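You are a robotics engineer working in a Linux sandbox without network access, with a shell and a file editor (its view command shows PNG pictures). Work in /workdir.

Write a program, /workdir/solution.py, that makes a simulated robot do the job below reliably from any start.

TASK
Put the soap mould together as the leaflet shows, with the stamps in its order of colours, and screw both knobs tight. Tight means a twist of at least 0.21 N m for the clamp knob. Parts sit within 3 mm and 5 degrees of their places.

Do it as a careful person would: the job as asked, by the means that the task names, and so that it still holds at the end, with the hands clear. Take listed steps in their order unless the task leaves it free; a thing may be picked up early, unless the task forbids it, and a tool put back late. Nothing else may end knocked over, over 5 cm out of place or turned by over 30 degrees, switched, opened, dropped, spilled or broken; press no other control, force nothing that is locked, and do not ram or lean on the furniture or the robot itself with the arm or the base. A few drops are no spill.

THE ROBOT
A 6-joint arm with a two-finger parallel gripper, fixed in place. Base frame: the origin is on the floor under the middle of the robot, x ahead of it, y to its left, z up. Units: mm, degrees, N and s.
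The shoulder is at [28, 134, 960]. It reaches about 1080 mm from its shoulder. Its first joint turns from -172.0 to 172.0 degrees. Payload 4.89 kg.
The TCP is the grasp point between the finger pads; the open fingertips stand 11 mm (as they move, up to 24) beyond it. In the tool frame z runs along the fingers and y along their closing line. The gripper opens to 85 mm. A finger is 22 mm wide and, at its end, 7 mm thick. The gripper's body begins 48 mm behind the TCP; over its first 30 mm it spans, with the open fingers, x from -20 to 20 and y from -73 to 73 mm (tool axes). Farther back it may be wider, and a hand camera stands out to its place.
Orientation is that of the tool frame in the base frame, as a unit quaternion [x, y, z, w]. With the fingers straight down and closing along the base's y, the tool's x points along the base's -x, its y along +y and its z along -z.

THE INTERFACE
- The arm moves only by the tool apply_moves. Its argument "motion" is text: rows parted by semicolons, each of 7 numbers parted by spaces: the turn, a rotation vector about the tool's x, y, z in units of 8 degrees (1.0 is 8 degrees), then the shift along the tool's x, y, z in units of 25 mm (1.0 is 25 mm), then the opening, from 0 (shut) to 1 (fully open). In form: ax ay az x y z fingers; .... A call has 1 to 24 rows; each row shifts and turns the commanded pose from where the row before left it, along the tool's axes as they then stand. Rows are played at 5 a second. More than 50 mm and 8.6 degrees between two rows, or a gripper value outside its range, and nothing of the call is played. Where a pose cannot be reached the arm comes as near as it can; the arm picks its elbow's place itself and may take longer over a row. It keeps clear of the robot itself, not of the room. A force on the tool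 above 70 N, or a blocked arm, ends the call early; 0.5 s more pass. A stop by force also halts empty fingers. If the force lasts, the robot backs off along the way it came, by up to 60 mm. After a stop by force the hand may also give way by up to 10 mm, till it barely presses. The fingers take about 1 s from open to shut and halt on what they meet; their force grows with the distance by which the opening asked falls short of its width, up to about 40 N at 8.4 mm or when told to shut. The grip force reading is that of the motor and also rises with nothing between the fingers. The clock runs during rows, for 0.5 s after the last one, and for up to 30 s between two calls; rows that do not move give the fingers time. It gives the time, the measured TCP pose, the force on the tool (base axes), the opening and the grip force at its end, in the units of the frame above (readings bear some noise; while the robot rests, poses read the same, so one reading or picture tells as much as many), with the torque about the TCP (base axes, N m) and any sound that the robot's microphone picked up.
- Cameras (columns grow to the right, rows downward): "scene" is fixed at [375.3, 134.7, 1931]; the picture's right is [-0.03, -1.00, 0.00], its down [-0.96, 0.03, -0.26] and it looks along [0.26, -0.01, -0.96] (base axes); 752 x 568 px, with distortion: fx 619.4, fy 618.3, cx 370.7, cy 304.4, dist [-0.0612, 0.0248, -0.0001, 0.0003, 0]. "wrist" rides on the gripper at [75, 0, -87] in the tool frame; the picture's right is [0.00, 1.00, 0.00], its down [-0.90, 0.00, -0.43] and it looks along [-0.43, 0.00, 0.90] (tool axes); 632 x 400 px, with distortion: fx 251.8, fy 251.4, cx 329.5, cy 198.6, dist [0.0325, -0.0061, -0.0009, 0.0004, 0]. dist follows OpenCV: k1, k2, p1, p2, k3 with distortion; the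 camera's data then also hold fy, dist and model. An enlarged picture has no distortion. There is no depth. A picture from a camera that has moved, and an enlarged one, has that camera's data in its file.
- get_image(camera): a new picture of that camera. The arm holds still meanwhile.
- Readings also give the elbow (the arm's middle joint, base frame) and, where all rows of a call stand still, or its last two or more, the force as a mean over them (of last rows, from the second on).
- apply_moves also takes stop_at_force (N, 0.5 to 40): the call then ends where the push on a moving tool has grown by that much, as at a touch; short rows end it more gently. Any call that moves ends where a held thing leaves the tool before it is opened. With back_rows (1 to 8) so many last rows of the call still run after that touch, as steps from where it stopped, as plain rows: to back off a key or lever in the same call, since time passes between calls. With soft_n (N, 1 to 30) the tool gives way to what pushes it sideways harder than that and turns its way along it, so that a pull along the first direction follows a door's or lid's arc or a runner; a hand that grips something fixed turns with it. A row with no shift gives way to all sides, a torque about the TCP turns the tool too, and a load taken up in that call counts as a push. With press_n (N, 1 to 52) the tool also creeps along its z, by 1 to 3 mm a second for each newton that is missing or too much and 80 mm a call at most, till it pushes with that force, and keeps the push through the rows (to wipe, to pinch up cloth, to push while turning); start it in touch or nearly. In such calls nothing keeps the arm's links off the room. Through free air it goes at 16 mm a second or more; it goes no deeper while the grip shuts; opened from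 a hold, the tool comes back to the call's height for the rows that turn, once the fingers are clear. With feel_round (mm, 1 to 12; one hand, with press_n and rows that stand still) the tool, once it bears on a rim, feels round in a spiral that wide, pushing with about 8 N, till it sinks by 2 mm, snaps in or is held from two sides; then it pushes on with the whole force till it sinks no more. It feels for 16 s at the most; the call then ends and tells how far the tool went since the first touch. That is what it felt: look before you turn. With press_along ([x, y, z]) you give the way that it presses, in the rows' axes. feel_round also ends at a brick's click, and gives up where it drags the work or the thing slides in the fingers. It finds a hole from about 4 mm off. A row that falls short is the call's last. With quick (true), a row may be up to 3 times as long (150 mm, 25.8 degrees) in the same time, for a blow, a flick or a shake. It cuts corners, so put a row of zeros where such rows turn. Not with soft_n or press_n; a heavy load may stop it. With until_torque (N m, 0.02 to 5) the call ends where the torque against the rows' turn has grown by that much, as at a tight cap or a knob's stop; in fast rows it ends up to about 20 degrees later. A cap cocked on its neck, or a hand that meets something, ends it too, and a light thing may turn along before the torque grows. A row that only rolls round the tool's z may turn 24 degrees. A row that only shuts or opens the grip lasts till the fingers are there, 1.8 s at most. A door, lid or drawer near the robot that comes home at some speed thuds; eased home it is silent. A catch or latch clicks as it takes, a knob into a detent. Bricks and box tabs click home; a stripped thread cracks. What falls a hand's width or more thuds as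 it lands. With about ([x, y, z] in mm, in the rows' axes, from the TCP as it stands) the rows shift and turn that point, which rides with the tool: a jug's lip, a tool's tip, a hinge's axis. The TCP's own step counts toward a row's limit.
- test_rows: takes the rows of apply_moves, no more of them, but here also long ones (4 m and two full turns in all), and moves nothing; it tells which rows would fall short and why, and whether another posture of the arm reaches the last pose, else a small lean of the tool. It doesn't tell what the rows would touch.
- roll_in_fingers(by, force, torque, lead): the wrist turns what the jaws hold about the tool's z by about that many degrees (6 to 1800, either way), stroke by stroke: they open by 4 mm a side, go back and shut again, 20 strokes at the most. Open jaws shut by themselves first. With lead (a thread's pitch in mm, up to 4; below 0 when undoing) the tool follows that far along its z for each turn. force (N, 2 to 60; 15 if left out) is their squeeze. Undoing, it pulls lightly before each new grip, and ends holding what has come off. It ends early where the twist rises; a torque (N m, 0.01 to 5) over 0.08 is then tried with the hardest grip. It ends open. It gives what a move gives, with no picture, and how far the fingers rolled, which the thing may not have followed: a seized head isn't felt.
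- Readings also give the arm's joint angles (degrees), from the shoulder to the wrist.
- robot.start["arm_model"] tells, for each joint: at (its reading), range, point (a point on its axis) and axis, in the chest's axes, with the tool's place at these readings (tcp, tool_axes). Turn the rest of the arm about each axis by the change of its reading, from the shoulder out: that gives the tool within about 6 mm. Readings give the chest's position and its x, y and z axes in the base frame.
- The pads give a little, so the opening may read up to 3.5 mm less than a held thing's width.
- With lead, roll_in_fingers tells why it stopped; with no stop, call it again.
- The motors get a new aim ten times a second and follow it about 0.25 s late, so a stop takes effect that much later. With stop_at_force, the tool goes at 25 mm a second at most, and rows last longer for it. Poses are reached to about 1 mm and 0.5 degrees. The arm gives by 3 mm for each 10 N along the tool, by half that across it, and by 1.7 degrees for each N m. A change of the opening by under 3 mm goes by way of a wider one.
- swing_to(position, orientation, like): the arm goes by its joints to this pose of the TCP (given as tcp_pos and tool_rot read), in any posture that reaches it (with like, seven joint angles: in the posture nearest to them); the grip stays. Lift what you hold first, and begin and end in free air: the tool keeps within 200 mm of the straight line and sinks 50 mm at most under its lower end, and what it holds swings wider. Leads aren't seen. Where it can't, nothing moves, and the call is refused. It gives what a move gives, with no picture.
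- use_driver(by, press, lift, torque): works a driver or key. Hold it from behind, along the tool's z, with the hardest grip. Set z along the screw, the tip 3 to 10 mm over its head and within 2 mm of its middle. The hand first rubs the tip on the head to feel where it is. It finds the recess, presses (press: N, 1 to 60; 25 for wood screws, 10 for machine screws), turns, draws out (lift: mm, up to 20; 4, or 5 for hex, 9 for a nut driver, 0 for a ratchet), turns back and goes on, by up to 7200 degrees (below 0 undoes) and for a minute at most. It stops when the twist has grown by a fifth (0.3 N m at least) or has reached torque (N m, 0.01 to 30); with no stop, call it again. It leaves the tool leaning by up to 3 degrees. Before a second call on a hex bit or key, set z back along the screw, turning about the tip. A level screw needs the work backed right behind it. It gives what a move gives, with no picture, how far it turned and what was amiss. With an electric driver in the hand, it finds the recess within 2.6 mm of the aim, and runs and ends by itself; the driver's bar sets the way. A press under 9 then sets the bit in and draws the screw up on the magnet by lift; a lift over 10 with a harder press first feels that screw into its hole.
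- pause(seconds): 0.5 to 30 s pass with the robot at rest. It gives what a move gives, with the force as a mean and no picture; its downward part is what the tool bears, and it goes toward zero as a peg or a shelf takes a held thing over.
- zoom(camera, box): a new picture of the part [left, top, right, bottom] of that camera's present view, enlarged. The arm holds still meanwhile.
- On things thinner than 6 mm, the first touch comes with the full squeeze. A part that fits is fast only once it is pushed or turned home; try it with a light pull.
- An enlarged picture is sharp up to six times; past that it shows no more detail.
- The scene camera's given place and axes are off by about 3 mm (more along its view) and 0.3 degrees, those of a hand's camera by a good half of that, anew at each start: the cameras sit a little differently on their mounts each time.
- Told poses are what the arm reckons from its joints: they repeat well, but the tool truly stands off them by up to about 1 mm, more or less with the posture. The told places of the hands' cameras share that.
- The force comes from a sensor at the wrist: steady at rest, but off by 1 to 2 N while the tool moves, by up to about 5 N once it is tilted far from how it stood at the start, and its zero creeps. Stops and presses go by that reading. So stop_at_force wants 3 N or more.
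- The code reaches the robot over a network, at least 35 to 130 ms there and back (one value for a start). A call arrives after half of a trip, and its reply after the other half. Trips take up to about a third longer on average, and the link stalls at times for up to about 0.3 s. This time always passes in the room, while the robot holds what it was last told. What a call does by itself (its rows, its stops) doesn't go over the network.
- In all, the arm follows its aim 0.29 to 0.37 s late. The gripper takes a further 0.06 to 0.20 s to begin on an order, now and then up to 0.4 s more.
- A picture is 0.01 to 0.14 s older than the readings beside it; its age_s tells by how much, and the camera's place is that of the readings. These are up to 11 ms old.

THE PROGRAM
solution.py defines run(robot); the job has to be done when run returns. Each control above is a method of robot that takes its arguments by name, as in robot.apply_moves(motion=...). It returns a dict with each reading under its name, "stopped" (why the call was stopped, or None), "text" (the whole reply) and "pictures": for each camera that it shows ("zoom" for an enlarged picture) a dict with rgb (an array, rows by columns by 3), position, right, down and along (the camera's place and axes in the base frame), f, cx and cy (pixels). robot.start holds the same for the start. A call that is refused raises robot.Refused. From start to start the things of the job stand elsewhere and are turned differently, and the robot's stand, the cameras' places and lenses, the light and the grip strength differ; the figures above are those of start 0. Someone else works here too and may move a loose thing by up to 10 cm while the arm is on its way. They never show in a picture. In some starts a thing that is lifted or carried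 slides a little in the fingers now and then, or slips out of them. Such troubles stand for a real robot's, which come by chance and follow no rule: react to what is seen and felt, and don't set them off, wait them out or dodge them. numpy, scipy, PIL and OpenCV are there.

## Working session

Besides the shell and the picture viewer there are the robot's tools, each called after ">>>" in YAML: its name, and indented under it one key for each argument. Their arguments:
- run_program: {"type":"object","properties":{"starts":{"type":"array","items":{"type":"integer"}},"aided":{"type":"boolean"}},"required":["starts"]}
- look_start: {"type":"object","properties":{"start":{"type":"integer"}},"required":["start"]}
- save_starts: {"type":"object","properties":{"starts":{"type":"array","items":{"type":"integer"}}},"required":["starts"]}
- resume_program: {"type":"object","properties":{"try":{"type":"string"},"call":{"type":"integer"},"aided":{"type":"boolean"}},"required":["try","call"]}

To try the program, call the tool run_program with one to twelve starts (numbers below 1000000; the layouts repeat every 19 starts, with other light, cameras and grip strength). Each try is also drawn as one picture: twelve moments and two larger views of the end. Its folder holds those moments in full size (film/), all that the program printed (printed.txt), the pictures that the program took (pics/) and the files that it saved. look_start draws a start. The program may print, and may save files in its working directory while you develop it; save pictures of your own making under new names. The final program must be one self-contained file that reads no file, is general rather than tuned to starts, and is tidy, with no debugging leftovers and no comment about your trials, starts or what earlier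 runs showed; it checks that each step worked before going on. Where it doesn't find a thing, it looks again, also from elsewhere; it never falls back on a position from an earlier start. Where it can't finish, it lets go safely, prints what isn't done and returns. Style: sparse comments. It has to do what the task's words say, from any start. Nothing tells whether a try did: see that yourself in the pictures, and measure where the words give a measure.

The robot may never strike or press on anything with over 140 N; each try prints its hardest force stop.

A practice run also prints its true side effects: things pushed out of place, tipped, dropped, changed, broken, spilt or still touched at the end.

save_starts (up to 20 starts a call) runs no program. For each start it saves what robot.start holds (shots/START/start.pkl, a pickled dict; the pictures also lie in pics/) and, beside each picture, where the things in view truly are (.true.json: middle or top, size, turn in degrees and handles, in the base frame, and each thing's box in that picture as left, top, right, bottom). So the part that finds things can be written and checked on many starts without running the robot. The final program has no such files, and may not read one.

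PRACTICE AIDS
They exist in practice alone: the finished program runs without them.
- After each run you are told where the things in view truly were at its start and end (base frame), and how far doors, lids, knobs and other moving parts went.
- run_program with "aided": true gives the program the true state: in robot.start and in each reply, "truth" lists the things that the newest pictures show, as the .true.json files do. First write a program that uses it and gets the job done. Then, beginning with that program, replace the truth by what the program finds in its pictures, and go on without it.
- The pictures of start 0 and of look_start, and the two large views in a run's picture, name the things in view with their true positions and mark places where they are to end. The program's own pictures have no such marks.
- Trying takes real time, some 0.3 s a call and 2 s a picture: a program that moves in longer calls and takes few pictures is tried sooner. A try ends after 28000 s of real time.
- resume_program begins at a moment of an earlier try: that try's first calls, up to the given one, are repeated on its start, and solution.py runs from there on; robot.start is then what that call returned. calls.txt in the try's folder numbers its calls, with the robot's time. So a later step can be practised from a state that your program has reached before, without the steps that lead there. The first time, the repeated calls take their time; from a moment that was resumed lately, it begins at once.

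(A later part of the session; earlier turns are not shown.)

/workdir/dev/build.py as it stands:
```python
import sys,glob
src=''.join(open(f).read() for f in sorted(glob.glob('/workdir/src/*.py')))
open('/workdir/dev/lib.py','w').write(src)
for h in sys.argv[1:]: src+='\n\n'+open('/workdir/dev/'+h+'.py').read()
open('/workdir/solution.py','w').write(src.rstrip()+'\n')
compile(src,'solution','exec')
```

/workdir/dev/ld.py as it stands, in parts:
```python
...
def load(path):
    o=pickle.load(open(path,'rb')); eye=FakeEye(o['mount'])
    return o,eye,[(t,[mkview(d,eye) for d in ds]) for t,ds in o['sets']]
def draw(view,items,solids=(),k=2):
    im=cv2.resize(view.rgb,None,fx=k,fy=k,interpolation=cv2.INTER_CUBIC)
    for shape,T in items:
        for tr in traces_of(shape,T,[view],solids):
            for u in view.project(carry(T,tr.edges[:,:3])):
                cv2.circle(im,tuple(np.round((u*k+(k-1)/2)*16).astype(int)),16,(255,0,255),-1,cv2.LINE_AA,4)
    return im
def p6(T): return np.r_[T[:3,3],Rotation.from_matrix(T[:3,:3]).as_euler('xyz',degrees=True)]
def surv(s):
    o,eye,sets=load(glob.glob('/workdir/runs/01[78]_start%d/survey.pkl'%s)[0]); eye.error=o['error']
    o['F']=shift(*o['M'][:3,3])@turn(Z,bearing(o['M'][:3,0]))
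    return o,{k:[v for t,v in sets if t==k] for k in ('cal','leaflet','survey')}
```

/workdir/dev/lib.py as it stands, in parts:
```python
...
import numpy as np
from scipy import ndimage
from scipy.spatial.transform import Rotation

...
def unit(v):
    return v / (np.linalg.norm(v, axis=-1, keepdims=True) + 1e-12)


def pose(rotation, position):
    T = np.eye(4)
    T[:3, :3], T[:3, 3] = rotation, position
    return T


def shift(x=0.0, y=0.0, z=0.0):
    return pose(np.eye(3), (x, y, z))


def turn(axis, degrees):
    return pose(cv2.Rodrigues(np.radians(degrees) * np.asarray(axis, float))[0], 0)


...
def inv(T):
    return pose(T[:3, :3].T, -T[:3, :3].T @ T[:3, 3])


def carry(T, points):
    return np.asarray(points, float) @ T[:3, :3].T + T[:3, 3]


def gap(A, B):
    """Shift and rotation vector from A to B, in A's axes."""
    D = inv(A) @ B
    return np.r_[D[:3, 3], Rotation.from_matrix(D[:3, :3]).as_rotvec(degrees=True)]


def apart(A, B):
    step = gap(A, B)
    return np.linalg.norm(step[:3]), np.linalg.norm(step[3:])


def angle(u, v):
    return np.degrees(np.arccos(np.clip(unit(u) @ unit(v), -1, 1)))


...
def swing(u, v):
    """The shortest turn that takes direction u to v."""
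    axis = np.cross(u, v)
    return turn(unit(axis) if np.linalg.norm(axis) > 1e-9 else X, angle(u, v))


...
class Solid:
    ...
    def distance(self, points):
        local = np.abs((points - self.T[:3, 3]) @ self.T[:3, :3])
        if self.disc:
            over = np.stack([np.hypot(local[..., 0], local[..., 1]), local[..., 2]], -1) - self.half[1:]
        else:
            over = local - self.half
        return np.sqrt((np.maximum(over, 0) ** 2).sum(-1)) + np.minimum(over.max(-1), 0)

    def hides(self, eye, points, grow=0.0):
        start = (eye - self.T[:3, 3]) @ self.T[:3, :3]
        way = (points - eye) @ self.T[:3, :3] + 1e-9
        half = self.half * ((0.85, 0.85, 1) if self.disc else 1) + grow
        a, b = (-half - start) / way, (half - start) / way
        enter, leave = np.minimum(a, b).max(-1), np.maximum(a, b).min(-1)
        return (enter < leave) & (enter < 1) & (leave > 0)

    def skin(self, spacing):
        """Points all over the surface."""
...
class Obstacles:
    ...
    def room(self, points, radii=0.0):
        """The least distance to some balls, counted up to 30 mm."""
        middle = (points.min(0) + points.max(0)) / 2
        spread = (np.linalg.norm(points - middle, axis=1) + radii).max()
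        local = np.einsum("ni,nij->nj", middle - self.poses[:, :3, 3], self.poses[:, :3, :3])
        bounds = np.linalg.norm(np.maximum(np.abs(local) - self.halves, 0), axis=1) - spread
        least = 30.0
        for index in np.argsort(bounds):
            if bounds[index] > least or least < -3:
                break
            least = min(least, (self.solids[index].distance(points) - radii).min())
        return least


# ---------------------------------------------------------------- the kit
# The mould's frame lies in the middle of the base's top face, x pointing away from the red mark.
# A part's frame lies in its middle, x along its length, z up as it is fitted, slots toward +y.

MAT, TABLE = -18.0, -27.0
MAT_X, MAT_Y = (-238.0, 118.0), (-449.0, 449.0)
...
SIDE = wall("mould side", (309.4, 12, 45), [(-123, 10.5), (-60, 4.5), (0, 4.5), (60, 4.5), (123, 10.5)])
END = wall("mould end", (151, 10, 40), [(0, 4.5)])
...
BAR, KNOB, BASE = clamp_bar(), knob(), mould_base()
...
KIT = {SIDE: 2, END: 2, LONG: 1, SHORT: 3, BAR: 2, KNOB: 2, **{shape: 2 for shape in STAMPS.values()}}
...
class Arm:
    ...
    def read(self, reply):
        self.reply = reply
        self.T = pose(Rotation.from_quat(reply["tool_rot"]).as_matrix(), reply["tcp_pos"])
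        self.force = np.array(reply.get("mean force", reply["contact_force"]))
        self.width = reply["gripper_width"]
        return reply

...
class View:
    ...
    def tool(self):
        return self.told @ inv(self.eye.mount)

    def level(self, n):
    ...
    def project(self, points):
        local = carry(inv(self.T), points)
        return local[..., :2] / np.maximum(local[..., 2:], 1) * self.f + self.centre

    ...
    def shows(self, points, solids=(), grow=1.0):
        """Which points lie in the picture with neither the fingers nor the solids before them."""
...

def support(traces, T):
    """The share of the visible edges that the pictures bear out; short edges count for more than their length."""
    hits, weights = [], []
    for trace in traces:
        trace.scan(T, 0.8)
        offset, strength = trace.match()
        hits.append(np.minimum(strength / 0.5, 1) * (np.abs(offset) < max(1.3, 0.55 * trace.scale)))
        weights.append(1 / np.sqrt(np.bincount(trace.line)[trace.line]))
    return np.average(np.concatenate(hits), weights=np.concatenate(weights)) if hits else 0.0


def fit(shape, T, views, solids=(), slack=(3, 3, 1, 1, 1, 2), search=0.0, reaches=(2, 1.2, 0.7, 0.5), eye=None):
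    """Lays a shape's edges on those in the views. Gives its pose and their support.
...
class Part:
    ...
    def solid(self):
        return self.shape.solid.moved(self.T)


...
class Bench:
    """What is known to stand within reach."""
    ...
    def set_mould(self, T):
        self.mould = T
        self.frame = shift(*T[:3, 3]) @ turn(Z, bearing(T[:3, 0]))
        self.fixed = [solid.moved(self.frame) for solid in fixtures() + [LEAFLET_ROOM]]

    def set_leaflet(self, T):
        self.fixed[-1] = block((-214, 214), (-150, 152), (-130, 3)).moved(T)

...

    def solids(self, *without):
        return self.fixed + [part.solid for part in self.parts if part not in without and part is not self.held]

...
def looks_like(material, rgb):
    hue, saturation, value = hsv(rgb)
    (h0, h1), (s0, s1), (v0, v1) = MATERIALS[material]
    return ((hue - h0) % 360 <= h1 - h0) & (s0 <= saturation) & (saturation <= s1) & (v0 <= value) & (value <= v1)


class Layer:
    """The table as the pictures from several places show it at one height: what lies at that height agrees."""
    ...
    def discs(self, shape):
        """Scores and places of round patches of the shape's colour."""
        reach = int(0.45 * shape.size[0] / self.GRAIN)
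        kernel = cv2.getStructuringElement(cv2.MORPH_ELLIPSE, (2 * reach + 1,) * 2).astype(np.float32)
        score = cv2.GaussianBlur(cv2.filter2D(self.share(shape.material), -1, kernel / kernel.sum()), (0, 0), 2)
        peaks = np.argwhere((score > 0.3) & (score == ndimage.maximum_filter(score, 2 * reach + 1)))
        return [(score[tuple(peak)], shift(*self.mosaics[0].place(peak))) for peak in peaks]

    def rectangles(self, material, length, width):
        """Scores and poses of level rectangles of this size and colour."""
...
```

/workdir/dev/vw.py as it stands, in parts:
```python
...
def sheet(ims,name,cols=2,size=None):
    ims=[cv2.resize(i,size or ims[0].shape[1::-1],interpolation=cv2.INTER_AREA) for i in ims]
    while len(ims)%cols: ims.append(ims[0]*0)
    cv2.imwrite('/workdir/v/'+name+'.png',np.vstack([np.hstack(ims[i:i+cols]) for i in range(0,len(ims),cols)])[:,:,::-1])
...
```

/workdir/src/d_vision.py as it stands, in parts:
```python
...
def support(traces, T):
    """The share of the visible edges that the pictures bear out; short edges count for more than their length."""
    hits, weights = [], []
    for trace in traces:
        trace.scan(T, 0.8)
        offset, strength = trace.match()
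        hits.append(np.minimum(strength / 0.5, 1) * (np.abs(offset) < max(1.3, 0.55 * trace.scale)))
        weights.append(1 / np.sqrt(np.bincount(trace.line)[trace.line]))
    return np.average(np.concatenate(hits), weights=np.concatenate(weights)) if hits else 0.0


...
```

```bash
cd /workdir; python - <<'E'
p='/workdir/src/a_geometry.py'; s=open(p).read()
s=s.replace('''    def hides(self, eye, points, grow=0.0):
        start = (eye - self.T[:3, 3]) @ self.T[:3, :3]
        way = (points - eye) @ self.T[:3, :3] + 1e-9
        half = self.half * ((0.85, 0.85, 1) if self.disc else 1) + grow
        a, b = (-half - start) / way, (half - start) / way
        enter, leave = np.minimum(a, b).max(-1), np.maximum(a, b).min(-1)
        return (enter < leave) & (enter < 1) & (leave > 0)
''','''    def entry(self, start, end, grow=0.0):
        """The share of the way from start to end at which a line enters; over 1 if it does not."""
        local, way = (start - self.T[:3, 3]) @ self.T[:3, :3], (end - start) @ self.T[:3, :3] + 1e-9
        half = self.half * ((0.85, 0.85, 1) if self.disc else 1) + grow
        a, b = (-half - local) / way, (half - local) / way
        enter, leave = np.minimum(a, b).max(-1), np.maximum(a, b).min(-1)
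        return np.where((enter < leave) & (leave > 0), enter, np.inf)

    def hides(self, eye, points, grow=0.0):
        return self.entry(eye, points, grow) < 1
''')
s=s.replace('''            least = min(least, (self.solids[index].distance(points) - radii).min())
        return least
''','''            least = min(least, (self.solids[index].distance(points) - radii).min())
        return least

    def ground(self, points, depth=120.0):
        """The height of the first surface under each point."""
        middle, spread = points.mean(0), np.ptp(points, axis=0).max()
        shares = [solid.entry(points, points - depth * Z) for solid in self.solids if solid.distance(middle) < spread + depth]
        return points[:, 2] - depth * np.clip(np.min(shares + [np.ones(len(points))], axis=0), 0, 1)
''')
s=s.replace("from scipy import ndimage\n","from scipy import ndimage, optimize\n")
open(p,'w').write(s)

p='/workdir/src/d_vision.py'; s=open(p).read()
s=s.replace('''def support(traces, T):
    """The share of the visible edges that the pictures bear out; short edges count for more than their length."""
    hits, weights = [], []
''','''def support(traces, T, doubt=3.0):
    """The share of the visible edges that the pictures bear out; short edges count for more than their length."""
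    hits, weights = [[0.5]], [[doubt]]
''').replace("weights=np.concatenate(weights)) if hits else 0.0","weights=np.concatenate(weights))")
s=s.replace("self.told @ inv(self.eye.mount)\n","self.told @ inv(self.eye.mount)\n")
open(p,'w').write(s)

p='/workdir/src/f_find.py'; s=open(p).read()
s+='''

def upward(T):
    """Which of a part's axes is nearest to upright."""
    return int(np.abs(T[2, :3]).argmax())


def colour_match(shape, T, views, solids, white):
    """The share of the part's upper face that has its colour."""
    up = upward(T)
    grid = np.array(list(itertools.product((-0.8, -0.45, 0.45, 0.8), repeat=3))) * shape.size / 2
    if shape.disc:
        grid[:, :2] *= 0.8 if up == 2 else 0.5
    grid[:, up] = np.sign(T[2, up]) * shape.size[up] / 2
    points = carry(T, grid)
    near = [solid for solid in solids if solid.distance(T[:3, 3]) < shape.size.max() / 2 + 120]
    seen = [points[view.shows(points, near, -0.5)] for view in views]
    colours = [view.colours(some) for view, some in zip(views, seen) if len(some)]
    return looks_like(shape.material, np.vstack(colours) * (200 / white)).mean() if colours else 0.5


def rest_poses(shape, T, solids):
    """The ways that a part could lie at about T, level or leaning on what is under it."""
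    obstacles, up = Obstacles(solids), upward(T)
    level = pose((swing(T[:3, up] * np.sign(T[2, up]), Z) @ T)[:3, :3], T[:3, 3])
    foot = shape.solid.skin(max(2.5, shape.size.max() / 60)) @ level[:3, :3].T
    foot = foot[foot[:, 2] < foot[:, 2].min() + 0.01] * (1, 1, 0)
    found = []
    for nudge in (0 * X, 5 * X, -5 * X, 5 * Y, -5 * Y):
        heights = obstacles.ground(T[:3, 3] + nudge + foot + (shape.size[up] / 2 + 8) * Z)
        plane = optimize.linprog([0, 0, 1], -foot - Z, -heights, bounds=(None, None)).x
        if plane is not None:
            normal = unit(np.r_[-plane[:2], 1])
            rest = pose((swing(Z, normal) @ level)[:3, :3], (*T[:2, 3], plane[2] + shape.size[up] / 2 / normal[2]))
            if all(np.any(np.array(apart(rest, other)) > (3, 5)) for other in found):
                found.append(rest)
    return found or [T]


def recognise(shape, guesses, views, solids, white, search):
    """The best fit from some first guesses, each tried both ways up, and how sure it is."""
    tip = 6 if shape.disc else 3
    reaches = (3, 2, 1.2, 0.7, 0.5)
    fits = [fit(shape, T, views, solids, (4, 4, 3, tip, tip, 10 if shape.disc else 3), search, reaches) for T in guesses]
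    T = max(fits, key=lambda found: found[1])[0]
    turns = [turn(Z, yaw) for yaw in (0, 15, 30)] if shape is KNOB else [np.eye(4)]
    fits = [fit(shape, T @ flip @ spin, views, solids, (2, 2, 2, 2, 2, 8), 0, reaches[1:])
            for flip in (np.eye(4), turn(X, 180)) for spin in turns]
    T, backing = max(fits, key=lambda found: found[1] + 0.04 * shape.disc * found[0][2, 2])
    return T, backing * min(1, 0.3 + colour_match(shape, T, views, solids, white) / 0.7)


def take_stock(stations, bench, xs, ys, white, heights=(MAT, TABLE)):
    """Adds to the bench's list the missing parts that lie on this stretch of the table."""
    views = sum(stations, [])
    layer = functools.lru_cache(None)(lambda z: Layer(stations, bench.frame @ shift(z=z), xs, ys, white))

    def hints(shape):
        if shape.disc:
            return [hint for z in heights[:1] + heights[2:] for hint in layer(5 * round(z / 5 + 1)).discs(shape)]
        return [(score, T @ shift(z=-shape.size[up] / 2) @ turn(X, 90 * (2 - up)))
                for up in (2, 1) for z in {5 * round((z + shape.size[up]) / 5) for z in heights}
                for score, T in layer(z).rectangles(shape.material, shape.size[0], shape.size[3 - up])]

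    def taken(shape, T):
        core = carry(T, np.outer(np.linspace(-0.35, 0.35, 9), X) * shape.size)
        depths = [solid.distance(core + 3 * Z) < -0.5 for solid in bench.solids()[1:]]
        return np.any(depths, axis=0).mean() > 0.5 or any(apart(part.T, T)[0] < 9 for part in bench.parts)

    for shape in sorted(KIT, key=lambda shape: -shape.size[0]):
        if not bench.missing(shape):
            continue
        tried, found = [], []
        for score, T in sorted(hints(shape), key=lambda hint: -hint[0]):
            if len(tried) < 3 + 2 * bench.missing(shape) and not taken(shape, T) and all(apart(T, old)[0] > 12 for old in tried):
                tried.append(T)
                solids = bench.solids()
                found.append(recognise(shape, rest_poses(shape, T, solids), views, solids, white, 4))
                if DEBUG: print('   ', shape.name, round(float(score), 2), np.round(bench.local(found[-1][0][:3, 3])), round(found[-1][1], 2))
        for T, sureness in sorted(found, key=lambda found: -found[1]):
            if sureness > 0.6 and bench.missing(shape) and not taken(shape, T):
                bench.parts.append(Part(shape, T))
DEBUG = False
'''
open(p,'w').write(s)
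p='/workdir/src/e_bench.py'; s=open(p).read()
s=s.replace('''    def solids(self, *without):''','''    def missing(self, shape):
        return KIT[shape] - sum(part.shape is shape for part in self.parts)

    def solids(self, *without):''')
open(p,'w').write(s)
E
python dev/build.py; cat > dev/t4.py <<'E'
from ld import *
import lib
W=pickle.load(open('dev/leaf.pkl','rb'))
lib.DEBUG='-v' in sys.argv
for s in [int(a) for a in sys.argv[1:] if a!='-v']:
    o,d=surv(s); F=o['F']; t=time.time()
    b=Bench(None); b.set_mould(o['M']); b.set_leaflet(W[s][0])
    take_stock(d['survey'],b,(-290,330),(-665,665),W[s][1])
    errs=[]
    for tr in o['truth']:
        p=min(b.parts,key=lambda p:np.linalg.norm(p.T[:3,3]-tr['centre'])); e=p.T[:3,3]-tr['centre']
        tilt=angle(p.T[:3,2],Z); errs.append((e,tilt,tr,p))
    m=np.median([e[0] for e in errs],axis=0)
    print(s,round(time.time()-t),'s missing',[(sh.name,b.missing(sh)) for sh in KIT if b.missing(sh)],'bias',m,[(tr['name'],(e-m).round(1).tolist(),round(tilt),tr['tilt']) for e,tilt,tr,p in errs if np.abs(e-m).max()>2 or min(abs(tilt-tr['tilt']),abs(180-tilt-tr['tilt']))>3 or (tilt>100 and p.shape not in (SIDE,END))],flush=True)
    pickle.dump([(p.shape.name,p.T) for p in b.parts],open('dev/stock%d.pkl'%s,'wb'))
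E
./py dev/t4.py -v 19 22
```

```text
    mould side 0.79 [-200.    1.    6.] 0.95
    mould side 0.76 [-126.  -16.    6.] 0.95
    mould side 0.45 [-78.  -0.  22.] 0.58
    mould side 0.45 [-88. -13.  18.] 0.52
    mould side 0.44 [78.  0. 22.] 0.55
    mould side 0.43 [-97.  15.  32.] 0.49
    mould side 0.4 [ 34. 454.   4.] 0.48
    long divider 0.57 [-61. 302.   4.] 0.96
    long divider 0.49 [-25. 416.  18.] 0.34
    long divider 0.47 [-19. 336.  57.] 0.21
    long divider 0.45 [-19. 384.  56.] 0.18
    long divider 0.35 [168.  86. -10.] 0.48
    clamp bar 0.86 [  -0. -350.   -8.] 0.93
    clamp bar 0.75 [  85. -464.  -18.] 0.89
    clamp bar 0.56 [  84. -456.  -10.] 0.5
    clamp bar 0.49 [  -0. -342.   -2.] 0.53
    clamp bar 0.48 [  -1. -340.    1.] 0.55
    clamp bar 0.4 [  79. -448.    1.] 0.48
    clamp bar 0.38 [  79. -459.    0.] 0.49
    mould end 0.7 [ 38. 418.   3.] 0.93
    mould end 0.56 [-90. 503.  -1.] 0.97
    mould end 0.43 [-79.  80.  20.] 0.55
    mould end 0.42 [-94.  94.  25.] 0.48
    mould end 0.4 [69. 83. 20.] 0.46
    mould end 0.4 [290. 546.  -7.] 0.59
    mould end 0.4 [ 41. 376.   3.] 0.71
    short divider 0.66 [-61. 379.  16.] 0.56
    short divider 0.64 [-62. 415.  13.] 0.7
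    short divider 0.6 [-61. 339.  13.] 0.57
    short divider 0.57 [ 16. 303.  11.] 0.49
    short divider 0.53 [-107.  303.   17.] 0.79
    short divider 0.36 [169. 139. -10.] 0.42
    short divider 0.31 [153. -30. -10.] 0.51
    short divider 0.3 [155. -10. -10.] 0.54
    short divider 0.3 [140. -87. -10.] 0.48
    green stamp 0.92 [ 205. -308.  -20.] 0.98
    green stamp 0.92 [ -95. -523.  -20.] 0.96
    blue stamp 0.96 [-214. -297.  -11.] 0.9
    blue stamp 0.95 [-237. -383.  -11.] 0.94
    yellow stamp 0.95 [-164. -551.  -22.] 0.9
    yellow stamp 0.94 [  99. -216.  -11.] 0.93
    pink stamp 0.95 [ -14. -271.  -11.] 0.96
    pink stamp 0.93 [-211. -240.  -11.] 0.92
    knob 0.65 [  53. -293.   -9.] 0.83
    knob 0.5 [ -73. -199.   -8.] 0.81
    knob 0.5 [-209. -664.    3.] 0.13
    knob 0.44 [-109.  323.    2.] 0.6
    knob 0.43 [-92. 371.   4.] 0.32
    knob 0.41 [192. 659.   1.] 0.27
    knob 0.4 [ 188. -661.   13.] 0.13
19 40 s missing [('short divider', 2)] bias [-0.9   1.85 -0.75] [('clamp bar', [0.8, -1.0, -2.4], 1, 1), ('short divider', [-0.2, -39.4, 1.2], 0, 0), ('short divider', [-2.0, 34.3, 9.8], 1, 0), ('short divider', [-2.0, -4.7, 9.8], 1, 0), ('star stamp', [0.8, -0.0, -2.4], 1, 0), ('ring stamp', [0.0, 0.4, -0.2], 3, 0)]
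    mould side 0.68 [-201.   -1.    5.] 0.72
    mould side 0.68 [-149.   -1.    5.] 0.63
    mould side 0.48 [78. 10. 22.] 0.48
    mould side 0.46 [-90.  15.  24.] 0.54
    mould side 0.42 [-78. -15.  22.] 0.51
    mould side 0.38 [-122.  485.  -13.] 0.57
    mould side 0.38 [ 214. -504.  -24.] 0.51
    long divider 0.58 [-60. 302.  16.] 0.69
    long divider 0.56 [-17. 416.  15.] 0.46
    long divider 0.51 [-16. 378.  14.] 0.32
    long divider 0.48 [-17. 336.  57.] 0.23
    long divider 0.33 [164.  89.  -5.] 0.45
    clamp bar 0.81 [   0. -417.   -8.] 0.68
    clamp bar 0.58 [ 137. -343.  -13.] 0.75
    clamp bar 0.55 [ 137. -343.   -8.] 0.69
    clamp bar 0.48 [   2. -428.   -9.] 0.57
    clamp bar 0.48 [  -0. -409.    0.] 0.59
    clamp bar 0.47 [  -0. -408.   -2.] 0.62
    clamp bar 0.44 [ 134. -333.    0.] 0.58
    mould end 0.83 [-50. 478. -17.] 0.79
    mould end 0.77 [-65. 211.  31.] 0.43
    mould end 0.42 [-88.  89.  18.] 0.58
    mould end 0.41 [287. 554.  -7.] 0.57
    mould end 0.39 [78. 98. 20.] 0.55
    mould end 0.39 [-258.  580.  -21.] 0.55
    mould end 0.38 [-84. -94.  20.] 0.51
    short divider 0.65 [-64. 378.  15.] 0.66
    short divider 0.62 [-60. 341.   3.] 0.85
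    short divider 0.62 [-63. 416.  18.] 0.68
    short divider 0.51 [-109.  302.   16.] 0.69
    short divider 0.48 [-42. 301. 108.] 0.24
    short divider 0.33 [167. 134. -12.] 0.5
    short divider 0.29 [ 154. -102.   -8.] 0.53
    short divider 0.29 [163. -81.  -7.] 0.57
    short divider 0.29 [173.  81.  18.] 0.44
    green stamp 0.95 [-222. -286.  -13.] 0.82
    green stamp 0.91 [-249.   -9.  -18.] 0.75
    blue stamp 0.92 [-125. -529.  -20.] 0.82
    blue stamp 0.91 [-257. -150.  -15.] 0.78
    yellow stamp 0.95 [-170. -416.  -11.] 0.71
    yellow stamp 0.94 [ -34. -282.  -11.] 0.66
    pink stamp 0.94 [ 127. -506.  -20.] 0.78
    pink stamp 0.93 [   8. -538.  -20.] 0.78
    knob 0.78 [ 130. -244.  -13.] 0.67
    knob 0.58 [  54. -229.   -8.] 0.67
    knob 0.43 [-229. -661.   13.] 0.17
    knob 0.38 [-106.  397.    4.] 0.57
    knob 0.34 [  -6. -665.    1.] 0.23
    knob 0.32 [  83. -661.    7.] 0.16
    knob 0.32 [  47. -665.    3.] 0.15
22 46 s missing [('mould end', 1)] bias [0.26 1.94 0.5 ] [('mould end', [1.5, 87.4, 13.3], 180, 0), ('mould end', [0.6, -2.4, 3.7], 88, 90), ('long divider', [1.5, 0.4, 13.3], 180, 0), ('short divider', [-2.1, -1.9, 11.8], 2, 0), ('short divider', [-1.0, -3.4, 14.4], 3, 0), ('flower stamp', [0.0, 0.7, -0.5], 4, 0), ('ring stamp', [0.4, 0.3, 0.0], 8, 0), ('pearl stamp', [-1.3, -1.3, -2.4], 1, 0), ('ring stamp', [0.5, 1.6, 4.8], 16, 0), ('pearl stamp', [-0.0, 0.3, -3.7], 21, 22)]
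```

```bash
cd /workdir; cat > dev/t5.py <<'E'
from ld import *
W=pickle.load(open('dev/leaf.pkl','rb'))
for s in range(19,38):
    o,d=surv(s); F=o['F']; M=o['M']; out=[]
    for st in d['survey']:
        T,b=fit(BASE,M,st,slack=(3,3,.01,.01,.01,.01),reaches=(3,2,1,.7))
        out.append('%4.1f %4.1f (%.2f)'%(*gap(M,T)[:2],b))
    print(s,gap(np.eye(4),o['error']),' | '.join(out))
E
./py dev/t5.py
```

```text
19 [-1.94 -1.23  1.37 -0.01 -0.   -0.15] -0.4  0.4 (0.98) | -0.4  0.4 (0.92) | -0.2  0.1 (0.98) | -0.4  0.6 (0.99) | -0.1  0.9 (0.98) |  0.3  2.2 (0.92)
20 [-0.85 -2.48 -2.51 -0.06  0.17 -0.19] -0.3 -0.2 (0.98) | -0.7  0.0 (0.96) | -1.0  0.4 (0.97) | -0.2  0.3 (0.99) |  0.6  0.2 (0.98) |  0.8 -0.1 (0.95)
21 [-0.72 -0.25  0.79 -0.01  0.16 -0.2 ] -0.1  0.5 (0.98) |  1.3  0.1 (0.96) |  0.6 -0.9 (0.97) | -0.0 -0.3 (0.99) | -1.7  0.0 (0.98) | -1.3  0.9 (0.96)
22 [ 2.    1.12  2.38 -0.08 -0.07  0.09]  0.1 -0.6 (0.98) | -1.8 -0.9 (0.94) | -1.4  0.5 (0.97) |  0.0  0.5 (0.99) |  1.8  0.3 (0.98) |  2.5 -0.7 (0.93)
23 [ 1.5   0.43  1.24  0.03  0.08 -0.04] -0.1  0.3 (0.99) | -0.1  0.6 (0.91) |  0.1  0.6 (0.97) | -0.0  0.3 (0.99) |  0.5  0.5 (0.98) |  0.6  1.0 (0.96)
24 [-1.38  0.45 -1.45 -0.04 -0.01  0.11]  0.2 -0.2 (0.99) |  0.2 -0.9 (0.95) |  0.2  0.0 (0.98) |  0.3 -0.0 (0.99) |  0.4  0.2 (0.98) |  0.7  0.7 (0.94)
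25 [-1.51 -0.04 -1.78  0.11 -0.01 -0.17] -0.5  0.3 (0.99) |  0.1  0.5 (0.95) | -0.0 -0.6 (0.98) | -0.2 -0.3 (0.99) | -1.2 -0.2 (0.98) | -1.3  0.8 (0.96)
26 [-0.41 -0.44 -3.77  0.09  0.11  0.01] -0.1  0.6 (0.98) |  0.5  0.1 (0.94) |  0.3 -0.1 (0.98) | -0.3 -0.1 (0.99) | -1.2 -0.1 (0.98) | -1.1  0.8 (0.95)
27 [-0.12  0.2  -0.4   0.1  -0.05  0.37] -0.3 -0.5 (0.98) |  0.0 -0.8 (0.96) |  0.0 -0.7 (0.98) | -0.2 -0.2 (0.99) |  0.1  0.2 (0.98) | -0.2  0.5 (0.93)
28 [-0.51  0.46  4.08 -0.21  0.29 -0.29] -0.5  0.2 (0.99) |  0.1  0.3 (0.90) |  0.2 -0.2 (0.98) | -0.5 -0.1 (0.98) | -1.0  0.2 (0.98) | -0.4  1.0 (0.96)
29 [-1.25 -0.17 -5.96  0.13  0.11 -0.37] -0.4  0.9 (0.99) |  2.9  0.7 (0.96) |  2.5 -1.1 (0.98) | -0.2 -0.7 (0.99) | -3.4 -0.3 (0.98) | -3.3  1.2 (0.97)
30 [-0.56  1.51  0.22  0.05 -0.14  0.07] -0.0 -0.1 (0.98) |  0.0 -1.0 (0.94) | -0.1 -0.3 (0.98) | -0.1  0.0 (0.99) | -0.5 -0.3 (0.98) | -0.7 -0.4 (0.93)
31 [-0.35 -0.05 -0.15  0.    0.   -0.05] -0.6 -0.2 (0.99) | -2.0 -0.3 (0.96) | -1.9  0.8 (0.98) | -0.4  0.9 (0.99) |  1.2  0.9 (0.98) |  0.9  0.3 (0.97)
32 [ 0.92 -0.46  0.51  0.05 -0.06 -0.33] -0.3  0.4 (0.99) |  0.7  0.3 (0.96) |  0.5 -0.2 (0.98) |  0.0  0.0 (0.99) | -0.8  0.9 (0.98) | -0.5  1.5 (0.95)
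33 [-0.45  1.61  0.84 -0.08 -0.08 -0.25]  0.1  0.2 (0.98) |  3.6 -0.2 (0.93) |  2.5 -1.2 (0.95) |  0.1 -0.9 (0.99) | -2.7 -1.4 (0.97) | -0.1  0.0 (0.37)
34 [-1.39 -0.45 -1.23  0.   -0.11  0.04] -0.5 -0.3 (0.99) | -1.5 -0.8 (0.95) | -1.2  0.4 (0.98) | -0.5  0.3 (0.99) |  0.5  0.5 (0.98) |  0.5 -0.0 (0.95)
35 [-0.08  1.07 -0.66 -0.07  0.19 -0.18] -0.0  0.0 (0.99) | -0.3  1.0 (0.93) | -0.2 -0.0 (0.98) | -0.3 -0.2 (0.99) | -0.9 -0.6 (0.98) | -0.7 -0.2 (0.96)
36 [ 1.53 -1.8  -3.04 -0.11  0.02  0.18] -0.2 -0.2 (0.99) | -0.0 -0.1 (0.95) |  0.2  0.2 (0.98) | -0.1 -0.1 (0.99) |  0.3 -0.3 (0.98) | -0.3 -0.2 (0.97)
37 [-0.68 -0.4  -3.47  0.21 -0.02  0.03] -0.2 -0.1 (0.98) | -0.8 -0.5 (0.97) | -0.7  0.1 (0.98) | -0.2  0.3 (0.99) |  0.2  0.5 (0.98) |  0.4 -0.3 (0.95)
```

```bash
cd /workdir; cat > dev/t5.py <<'E'
from ld import *
W={}
for s in range(19,38):
    o,d=surv(s); F=o['F']; M=o['M']; out=[]; vs=d['cal'][0]+sum(d['survey'],[]); eye=vs[0].eye; e0=eye.error
    M,b=fit(BASE,M,vs,slack=(5,5,3,.3,.3,2),reaches=(4,3,2,1.2,.7,.5,.5),eye=eye); W[s]=(M,eye.error)
    for st in d['survey']:
        T,b=fit(BASE,M,st,slack=(3,3,.01,.01,.01,.01),reaches=(3,2,1,.7))
        out.append('%4.1f %4.1f'%(*gap(M,T)[:2],))
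    print(s,gap(e0,eye.error),p6(o['M'])[2:],p6(M)[2:],' | '.join(out))
pickle.dump(W,open('dev/cal.pkl','wb'))
E
./py dev/t5.py
```

```text
19 [ 1.69 -1.31 -0.9   0.01 -0.06 -0.06] [765.38   0.13   0.13   0.01] [765.92   0.07   0.17   0.06] -0.1  0.2 |  0.1 -0.1 |  0.0 -0.2 | -0.1  0.2 |  0.1  0.1 |  0.3  1.6
20 [ 0.74 -0.69  0.7  -0.06  0.03 -0.12] [766.53   0.02   0.01  -0.09] [765.82   0.    -0.05   0.05] -0.1  0.0 |  0.2 -0.0 | -0.1  0.0 | -0.0  0.0 | -0.0 -0.1 |  0.2  0.0
21 [ 0.6  -1.12  0.5  -0.02 -0.12  0.22] [766.45  -0.01   0.08   0.18] [765.7   -0.03   0.05  -0.05] -0.2 -0.1 |  0.1 -0.2 | -0.1 -0.1 |  0.1  0.1 | -0.1  0.2 |  0.2  0.1
22 [-1.63 -1.35  0.36  0.06  0.12 -0.3 ] [766.3    0.     0.08  -0.25] [765.4   -0.01   0.14   0.08] -0.0  0.2 | -0.1 -0.2 | -0.0 -0.1 |  0.0  0.1 | -0.0 -0.1 |  0.4  0.2
23 [-1.01 -0.49 -1.15  0.08 -0.09 -0.09] [765.81   0.08   0.07  -0.05] [766.56  -0.03   0.13   0.02] -0.0  0.1 |  0.1  0.1 |  0.0  0.0 | -0.1 -0.1 |  0.1 -0.2 | -0.1  0.3
24 [ 1.17  1.45  0.2   0.21 -0.   -0.03] [766.67  -0.02  -0.01  -0.02] [766.85  -0.05   0.21   0.01] -0.2 -0.0 | -0.1 -0.3 |  0.0 -0.1 |  0.0 -0.0 | -0.0  0.3 |  0.1  0.2
25 [ 1.55 -1.72  0.57 -0.19 -0.06  0.13] [765.71   0.05   0.11   0.11] [764.67   0.01  -0.09  -0.02] -0.0 -0.0 | -0.2  0.0 |  0.0  0.0 |  0.0 -0.1 | -0.1 -0.2 | -0.0  0.8
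26 [ 0.14  0.56  0.75 -0.07 -0.09  0.15] [766.66   0.01   0.02   0.09] [766.34  -0.02  -0.03  -0.07]  0.0  0.2 | -0.0 -0.3 |  0.1  0.1 | -0.1  0.1 |  0.0 -0.1 |  0.0 -0.0
27 [-0.22 -0.5  -1.32  0.02  0.06 -0.01] [765.92  -0.06   0.04  -0.11] [767.13  -0.01   0.13  -0.06] -0.1 -0.2 |  0.2 -0.0 |  0.0 -0.2 | -0.1  0.0 |  0.0  0.4 |  0.1  1.0
28 [ 0.32  0.03 -1.12 -0.1  -0.07  0.05] [766.52   0.07   0.09   0.06] [767.82   0.03   0.02  -0.03] -0.1 -0.0 |  0.0  0.0 | -0.0 -0.0 | -0.0 -0.1 | -0.1 -0.3 |  0.4  0.6
29 [ 0.94 -0.34  0.12 -0.05 -0.14  0.45] [765.72  -0.02   0.13   0.44] [765.71   0.02   0.08  -0.03] -0.2 -0.2 | -0.0 -0.3 |  0.0  0.1 |  0.0 -0.0 | -0.0  0.3 | -0.1 -0.0
30 [ 0.65  0.61  0.59 -0.05  0.06  0.06] [766.32  -0.04   0.06   0.01] [766.11   0.01   0.05  -0.01]  0.1 -0.1 | -0.2 -0.4 | -0.0  0.1 |  0.1  0.2 | -0.1 -0.0 | -0.2 -0.1
31 [ 0.52 -1.69  0.73 -0.16  0.05 -0.24] [765.29   0.05   0.17  -0.22] [764.37  -0.04   0.04   0.03] -0.2  0.0 |  0.2 -0.4 | -0.1  0.1 |  0.0  0.3 |  0.0 -0.1 | -0.3  0.6
32 [-0.89 -0.13  0.47  0.   -0.09  0.09] [766.59   0.04   0.02   0.04] [766.27  -0.01   0.01  -0.07] -0.4 -0.0 |  0.0 -0.4 | -0.0 -0.1 |  0.1 -0.0 | -0.0  0.5 |  0.0  0.6
33 [ 0.19  0.46 -0.51  0.08 -0.16  0.56] [767.29  -0.14  -0.08   0.47] [767.76  -0.02  -0.03  -0.09]  0.0 -0.9 |  0.4  0.0 |  0.1  0.4 | -0.1  0.1 |  0.0  0.1 | -0.1 -0.9
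34 [ 0.95  0.58  0.52 -0.14  0.04 -0.14] [764.92   0.02   0.15  -0.16] [764.92  -0.    -0.01   0.  ] -0.0  0.1 | -0.1 -0.6 | -0.1 -0.0 |  0.0  0.1 | -0.1 -0.0 | -0.0  0.4
35 [-0.08 -1.36  0.06 -0.12 -0.07  0.05] [766.1    0.03   0.11   0.11] [765.42   0.04   0.01   0.04]  0.5 -0.2 | -0.2  0.4 | -0.0  0.1 | -0.0 -0.1 | -0.1 -0.6 |  0.1 -0.1
36 [-2.15  2.03 -0.72 -0.03  0.04 -0.02] [765.51  -0.01   0.04  -0.02] [766.93   0.04   0.04   0.04]  0.0 -0.0 |  0.2 -0.0 |  0.1  0.1 | -0.2  0.0 |  0.1 -0.1 | -0.1  0.1
37 [ 0.87 -0.18  0.67 -0.1   0.02 -0.08] [766.69   0.01   0.07  -0.2 ] [766.25   0.     0.03  -0.1 ] -0.0  0.1 | -0.1 -0.4 | -0.0 -0.0 |  0.0  0.1 | -0.1  0.2 |  0.0 -0.1
```

```bash
cd /workdir; python - <<'E'
p='/workdir/dev/ld.py'; s=open(p).read()
s=s.replace("eye.error=o['error']\n","o['M'],eye.error=pickle.load(open('/workdir/dev/cal.pkl','rb'))[s]\n")
open(p,'w').write(s)
p='/workdir/src/f_find.py'; s=open(p).read()
s=s.replace("""    return found or [T]
""","""    return found
""").replace("""    found = []
    for nudge in""","""    found = [T]
    for nudge in""")
s=s.replace("""            if all(np.any(np.array(apart(rest, other)) > (3, 5)) for other in found):""","""            if abs(rest[2, 3] - T[2, 3]) < 11 and all(np.any(np.array(apart(rest, old)) > (2, 2.5)) for old in found):""")
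open(p,'w').write(s)
p='/workdir/src/d_vision.py'; s=open(p).read()
s=s.replace("max(1.3, 0.55 * trace.scale)","np.hypot(1.2, 0.5 * trace.scale)")
open(p,'w').write(s)
E
python dev/build.py; (./py dev/t4.py 19 20 21 22 23 24 25 26 27 28 > /tmp/a.txt &  ./py dev/t4.py 29 30 31 32 33 34 35 36 37 > /tmp/b.txt; wait); cat /tmp/a.txt /tmp/b.txt | cut -c1-400
```

```text
19 44 s missing [] bias [-2.3   3.06 -0.09] [('short divider', [0.0, 4.2, -5.1], 0, 0), ('short divider', [-0.3, -0.1, -2.8], 0, 0), ('short divider', [0.1, 0.5, -4.6], 0, 0), ('star stamp', [0.6, 1.7, 3.8], 2, 0)]
20 43 s missing [] bias [ 0.06  0.12 -0.62] [('mould side', [-1.1, -0.0, 0.3], 3, 0)]
21 49 s missing [] bias [-1.6   0.45 -0.61] [('flower stamp', [-0.6, -0.1, -2.7], 1, 0)]
22 47 s missing [] bias [-1.11  0.52 -0.65] [('short divider', [-0.5, 0.3, -4.0], 0, 0), ('short divider', [-0.5, 0.9, -5.5], 0, 0)]
23 44 s missing [] bias [-0.3  -1.12  0.26] []
24 41 s missing [] bias [0.73 0.12 0.94] [('short divider', [0.4, 1.3, -2.1], 2, 0), ('short divider', [0.1, -1.5, -0.8], 4, 0)]
25 41 s missing [] bias [ 0.69  0.67 -1.78] []
26 44 s missing [('knob', 1)] bias [ 2.51 -0.53 -0.3 ] []
27 42 s missing [] bias [-1.45 -1.34  0.98] [('mould side', [-0.7, -0.3, -0.1], 3, 0), ('short divider', [0.4, -1.9, -0.5], 4, 0), ('star stamp', [-0.1, 0.6, 1.0], 3, 0), ('ring stamp', [0.0, 1.2, 3.3], 2, 0)]
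28 39 s missing [] bias [0.5  1.87 1.57] [('short divider', [0.0, 1.1, -5.3], 1, 0), ('pearl stamp', [-0.2, 0.1, 3.1], 1, 0)]
29 41 s missing [] bias [ 0.37 -0.78 -0.87] [('short divider', [0.6, 2.3, -2.3], 2, 0), ('short divider', [0.6, -36.7, -2.3], 2, 0)]
30 42 s missing [] bias [ 1.87  0.7  -0.25] [('short divider', [0.0, -1.2, -0.4], 3, 0), ('short divider', [1.6, 4.6, -4.4], 1, 0), ('star stamp', [-0.2, 0.6, 3.1], 1, 0), ('pearl stamp', [-0.2, -0.4, 0.5], 3, 0)]
31 48 s missing [] bias [-0.79  1.87 -2.07] [('short divider', [-0.4, 3.2, -4.1], 1, 0), ('short divider', [0.0, -1.5, -0.3], 4, 0), ('star stamp', [0.6, 0.7, 3.0], 0, 0)]
32 45 s missing [('short divider', 1)] bias [-1.25 -0.66 -0.06] [('short divider', [1.0, 2.9, -4.0], 1, 0), ('short divider', [0.4, -39.0, -0.2], 1, 0)]
33 50 s missing [] bias [-0.48 -0.2   1.26] [('short divider', [1.2, 1.9, -2.6], 2, 0), ('ring stamp', [-1.0, 1.5, 4.0], 9, 0)]
34 43 s missing [('short divider', 1)] bias [ 1.88  1.33 -1.46] [('short divider', [-0.0, -1.5, -0.4], 4, 0), ('short divider', [-30.6, -21.0, -16.5], 0, 0)]
35 45 s missing [] bias [ 0.47 -1.42 -1.09] [('mould end', [-0.1, 2.6, -2.5], 1, 0)]
36 46 s missing [] bias [ 2.43 -1.04  0.15] []
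37 41 s missing [('knob', 1)] bias [ 0.01 -1.1  -0.31] [('mould side', [0.5, 1.4, -2.9], 180, 0)]
```

```bash
cd /workdir; (./py dev/t4.py -v 26 37 > /tmp/a.txt &  ./py dev/t4.py -v 29 34 > /tmp/b.txt; wait); grep knob /tmp/a.txt | cut -c1-100; grep -i "divider" /tmp/b.txt | cut -c1-100
cat > dev/t6.py <<'E'
from ld import *
s=int(sys.argv[1]); c=np.array([float(a) for a in sys.argv[2:5]]); r=float(sys.argv[5])
o,d=surv(s); F=o['F']; SH={sh.name:sh for sh in KIT}; items=[(SH[n],T) for n,T in pickle.load(open('dev/stock%d.pkl'%s,'rb'))]
ims=[]; p=carry(F,c)
for st in d['survey']:
    best=max(st,key=lambda v:-np.abs(v.project(p)-(316,198)).max())
    if best.shows(p[None])[0]:
        im=draw(best,items,k=3); u=best.project(p)*3; w=int(r*best.f/np.linalg.norm(best.T[:3,3]-p)*3)
        ims.append(cv2.getRectSubPix(im,(2*w,2*w),tuple(u)))
vw.sheet(ims,'a',min(3,len(ims)),(500,500))
E
./py dev/t6.py 34 -60 370 10 110
```

```text
    knob 0.7 [  50. -513.  -17.] 0.86
    knob 0.56 [ 222. -666.  -15.] 0.41
    knob 0.56 [ 232. -664.  -15.] 0.32
    knob 0.56 [ 251. -666.  -15.] 0.39
    knob 0.56 [ 257. -664.  -15.] 0.32
    knob 0.56 [ 273. -666.  -15.] 0.39
    knob 0.56 [ 288. -665.  -14.] 0.54
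26 47 s missing [('knob', 1)] bias [ 2.51 -0.53 -0.3 ] []
    knob 0.53 [ 206. -665.  -14.] 0.46
    knob 0.53 [ 227. -665.  -15.] 0.37
    knob 0.53 [ 317. -665.  -14.] 0.52
    knob 0.52 [ 137. -664.  -15.] 0.43
    knob 0.52 [ 162. -665.  -14.] 0.4
    knob 0.52 [ 277. -665.  -14.] 0.37
    knob 0.51 [-210. -339.  -11.] 0.88
37 42 s missing [('knob', 1)] bias [ 0.01 -1.1  -0.31] [('mould side', [0.5, 1.4, -2.9], 180, 0)]
    long divider 0.66 [-60. 303.   1.] 0.9
    long divider 0.49 [-14. 344.  -1.] 0.41
    long divider 0.47 [-14. 419.   2.] 0.4
    long divider 0.46 [-14. 385.  -3.] 0.29
    long divider 0.34 [ 186. -134.   -0.] 0.69
    short divider 0.69 [-60. 382.   0.] 0.84
    short divider 0.66 [-59. 423.  -1.] 0.57
    short divider 0.65 [-60. 342.   1.] 0.86
    short divider 0.53 [-106.  301.   -5.] 0.7
    short divider 0.35 [ 187. -154.   -0.] 0.65
    short divider 0.32 [ 188. -179.   -2.] 0.63
    short divider 0.31 [ 184. -112.   -3.] 0.62
    short divider 0.31 [180. -62. -11.] 0.57
    short divider 0.3 [178. -36. -12.] 0.54
29 43 s missing [] bias [ 0.37 -0.78 -0.87] [('short divider', [0.6, 2.3, -2.3], 2, 0), ('short divi
    long divider 0.62 [-60. 302.   3.] 0.97
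    long divider 0.52 [-14. 380.   3.] 0.58
    long divider 0.52 [-14. 343.  -0.] 0.49
    long divider 0.51 [-14. 419.   3.] 0.49
    long divider 0.29 [184.  33.  -4.] 0.54
    short divider 0.69 [-60. 341.   3.] 0.96
    short divider 0.67 [-60. 379.   2.] 0.83
    short divider 0.63 [-59. 424.  -2.] 0.55
    short divider 0.56 [-106.  302.    3.] 0.0
    short divider 0.55 [-42. 302.   2.] 0.0
    short divider 0.31 [189.  82. -11.] 0.5
    short divider 0.28 [214.  72.  -1.] 0.51
    short divider 0.27 [189.  64.  -2.] 0.57
    short divider 0.26 [186.  35.  -3.] 0.53
34 41 s missing [('short divider', 1)] bias [ 1.88  1.33 -1.46] [('short divider', [-0.0, -1.5, -0.4
```

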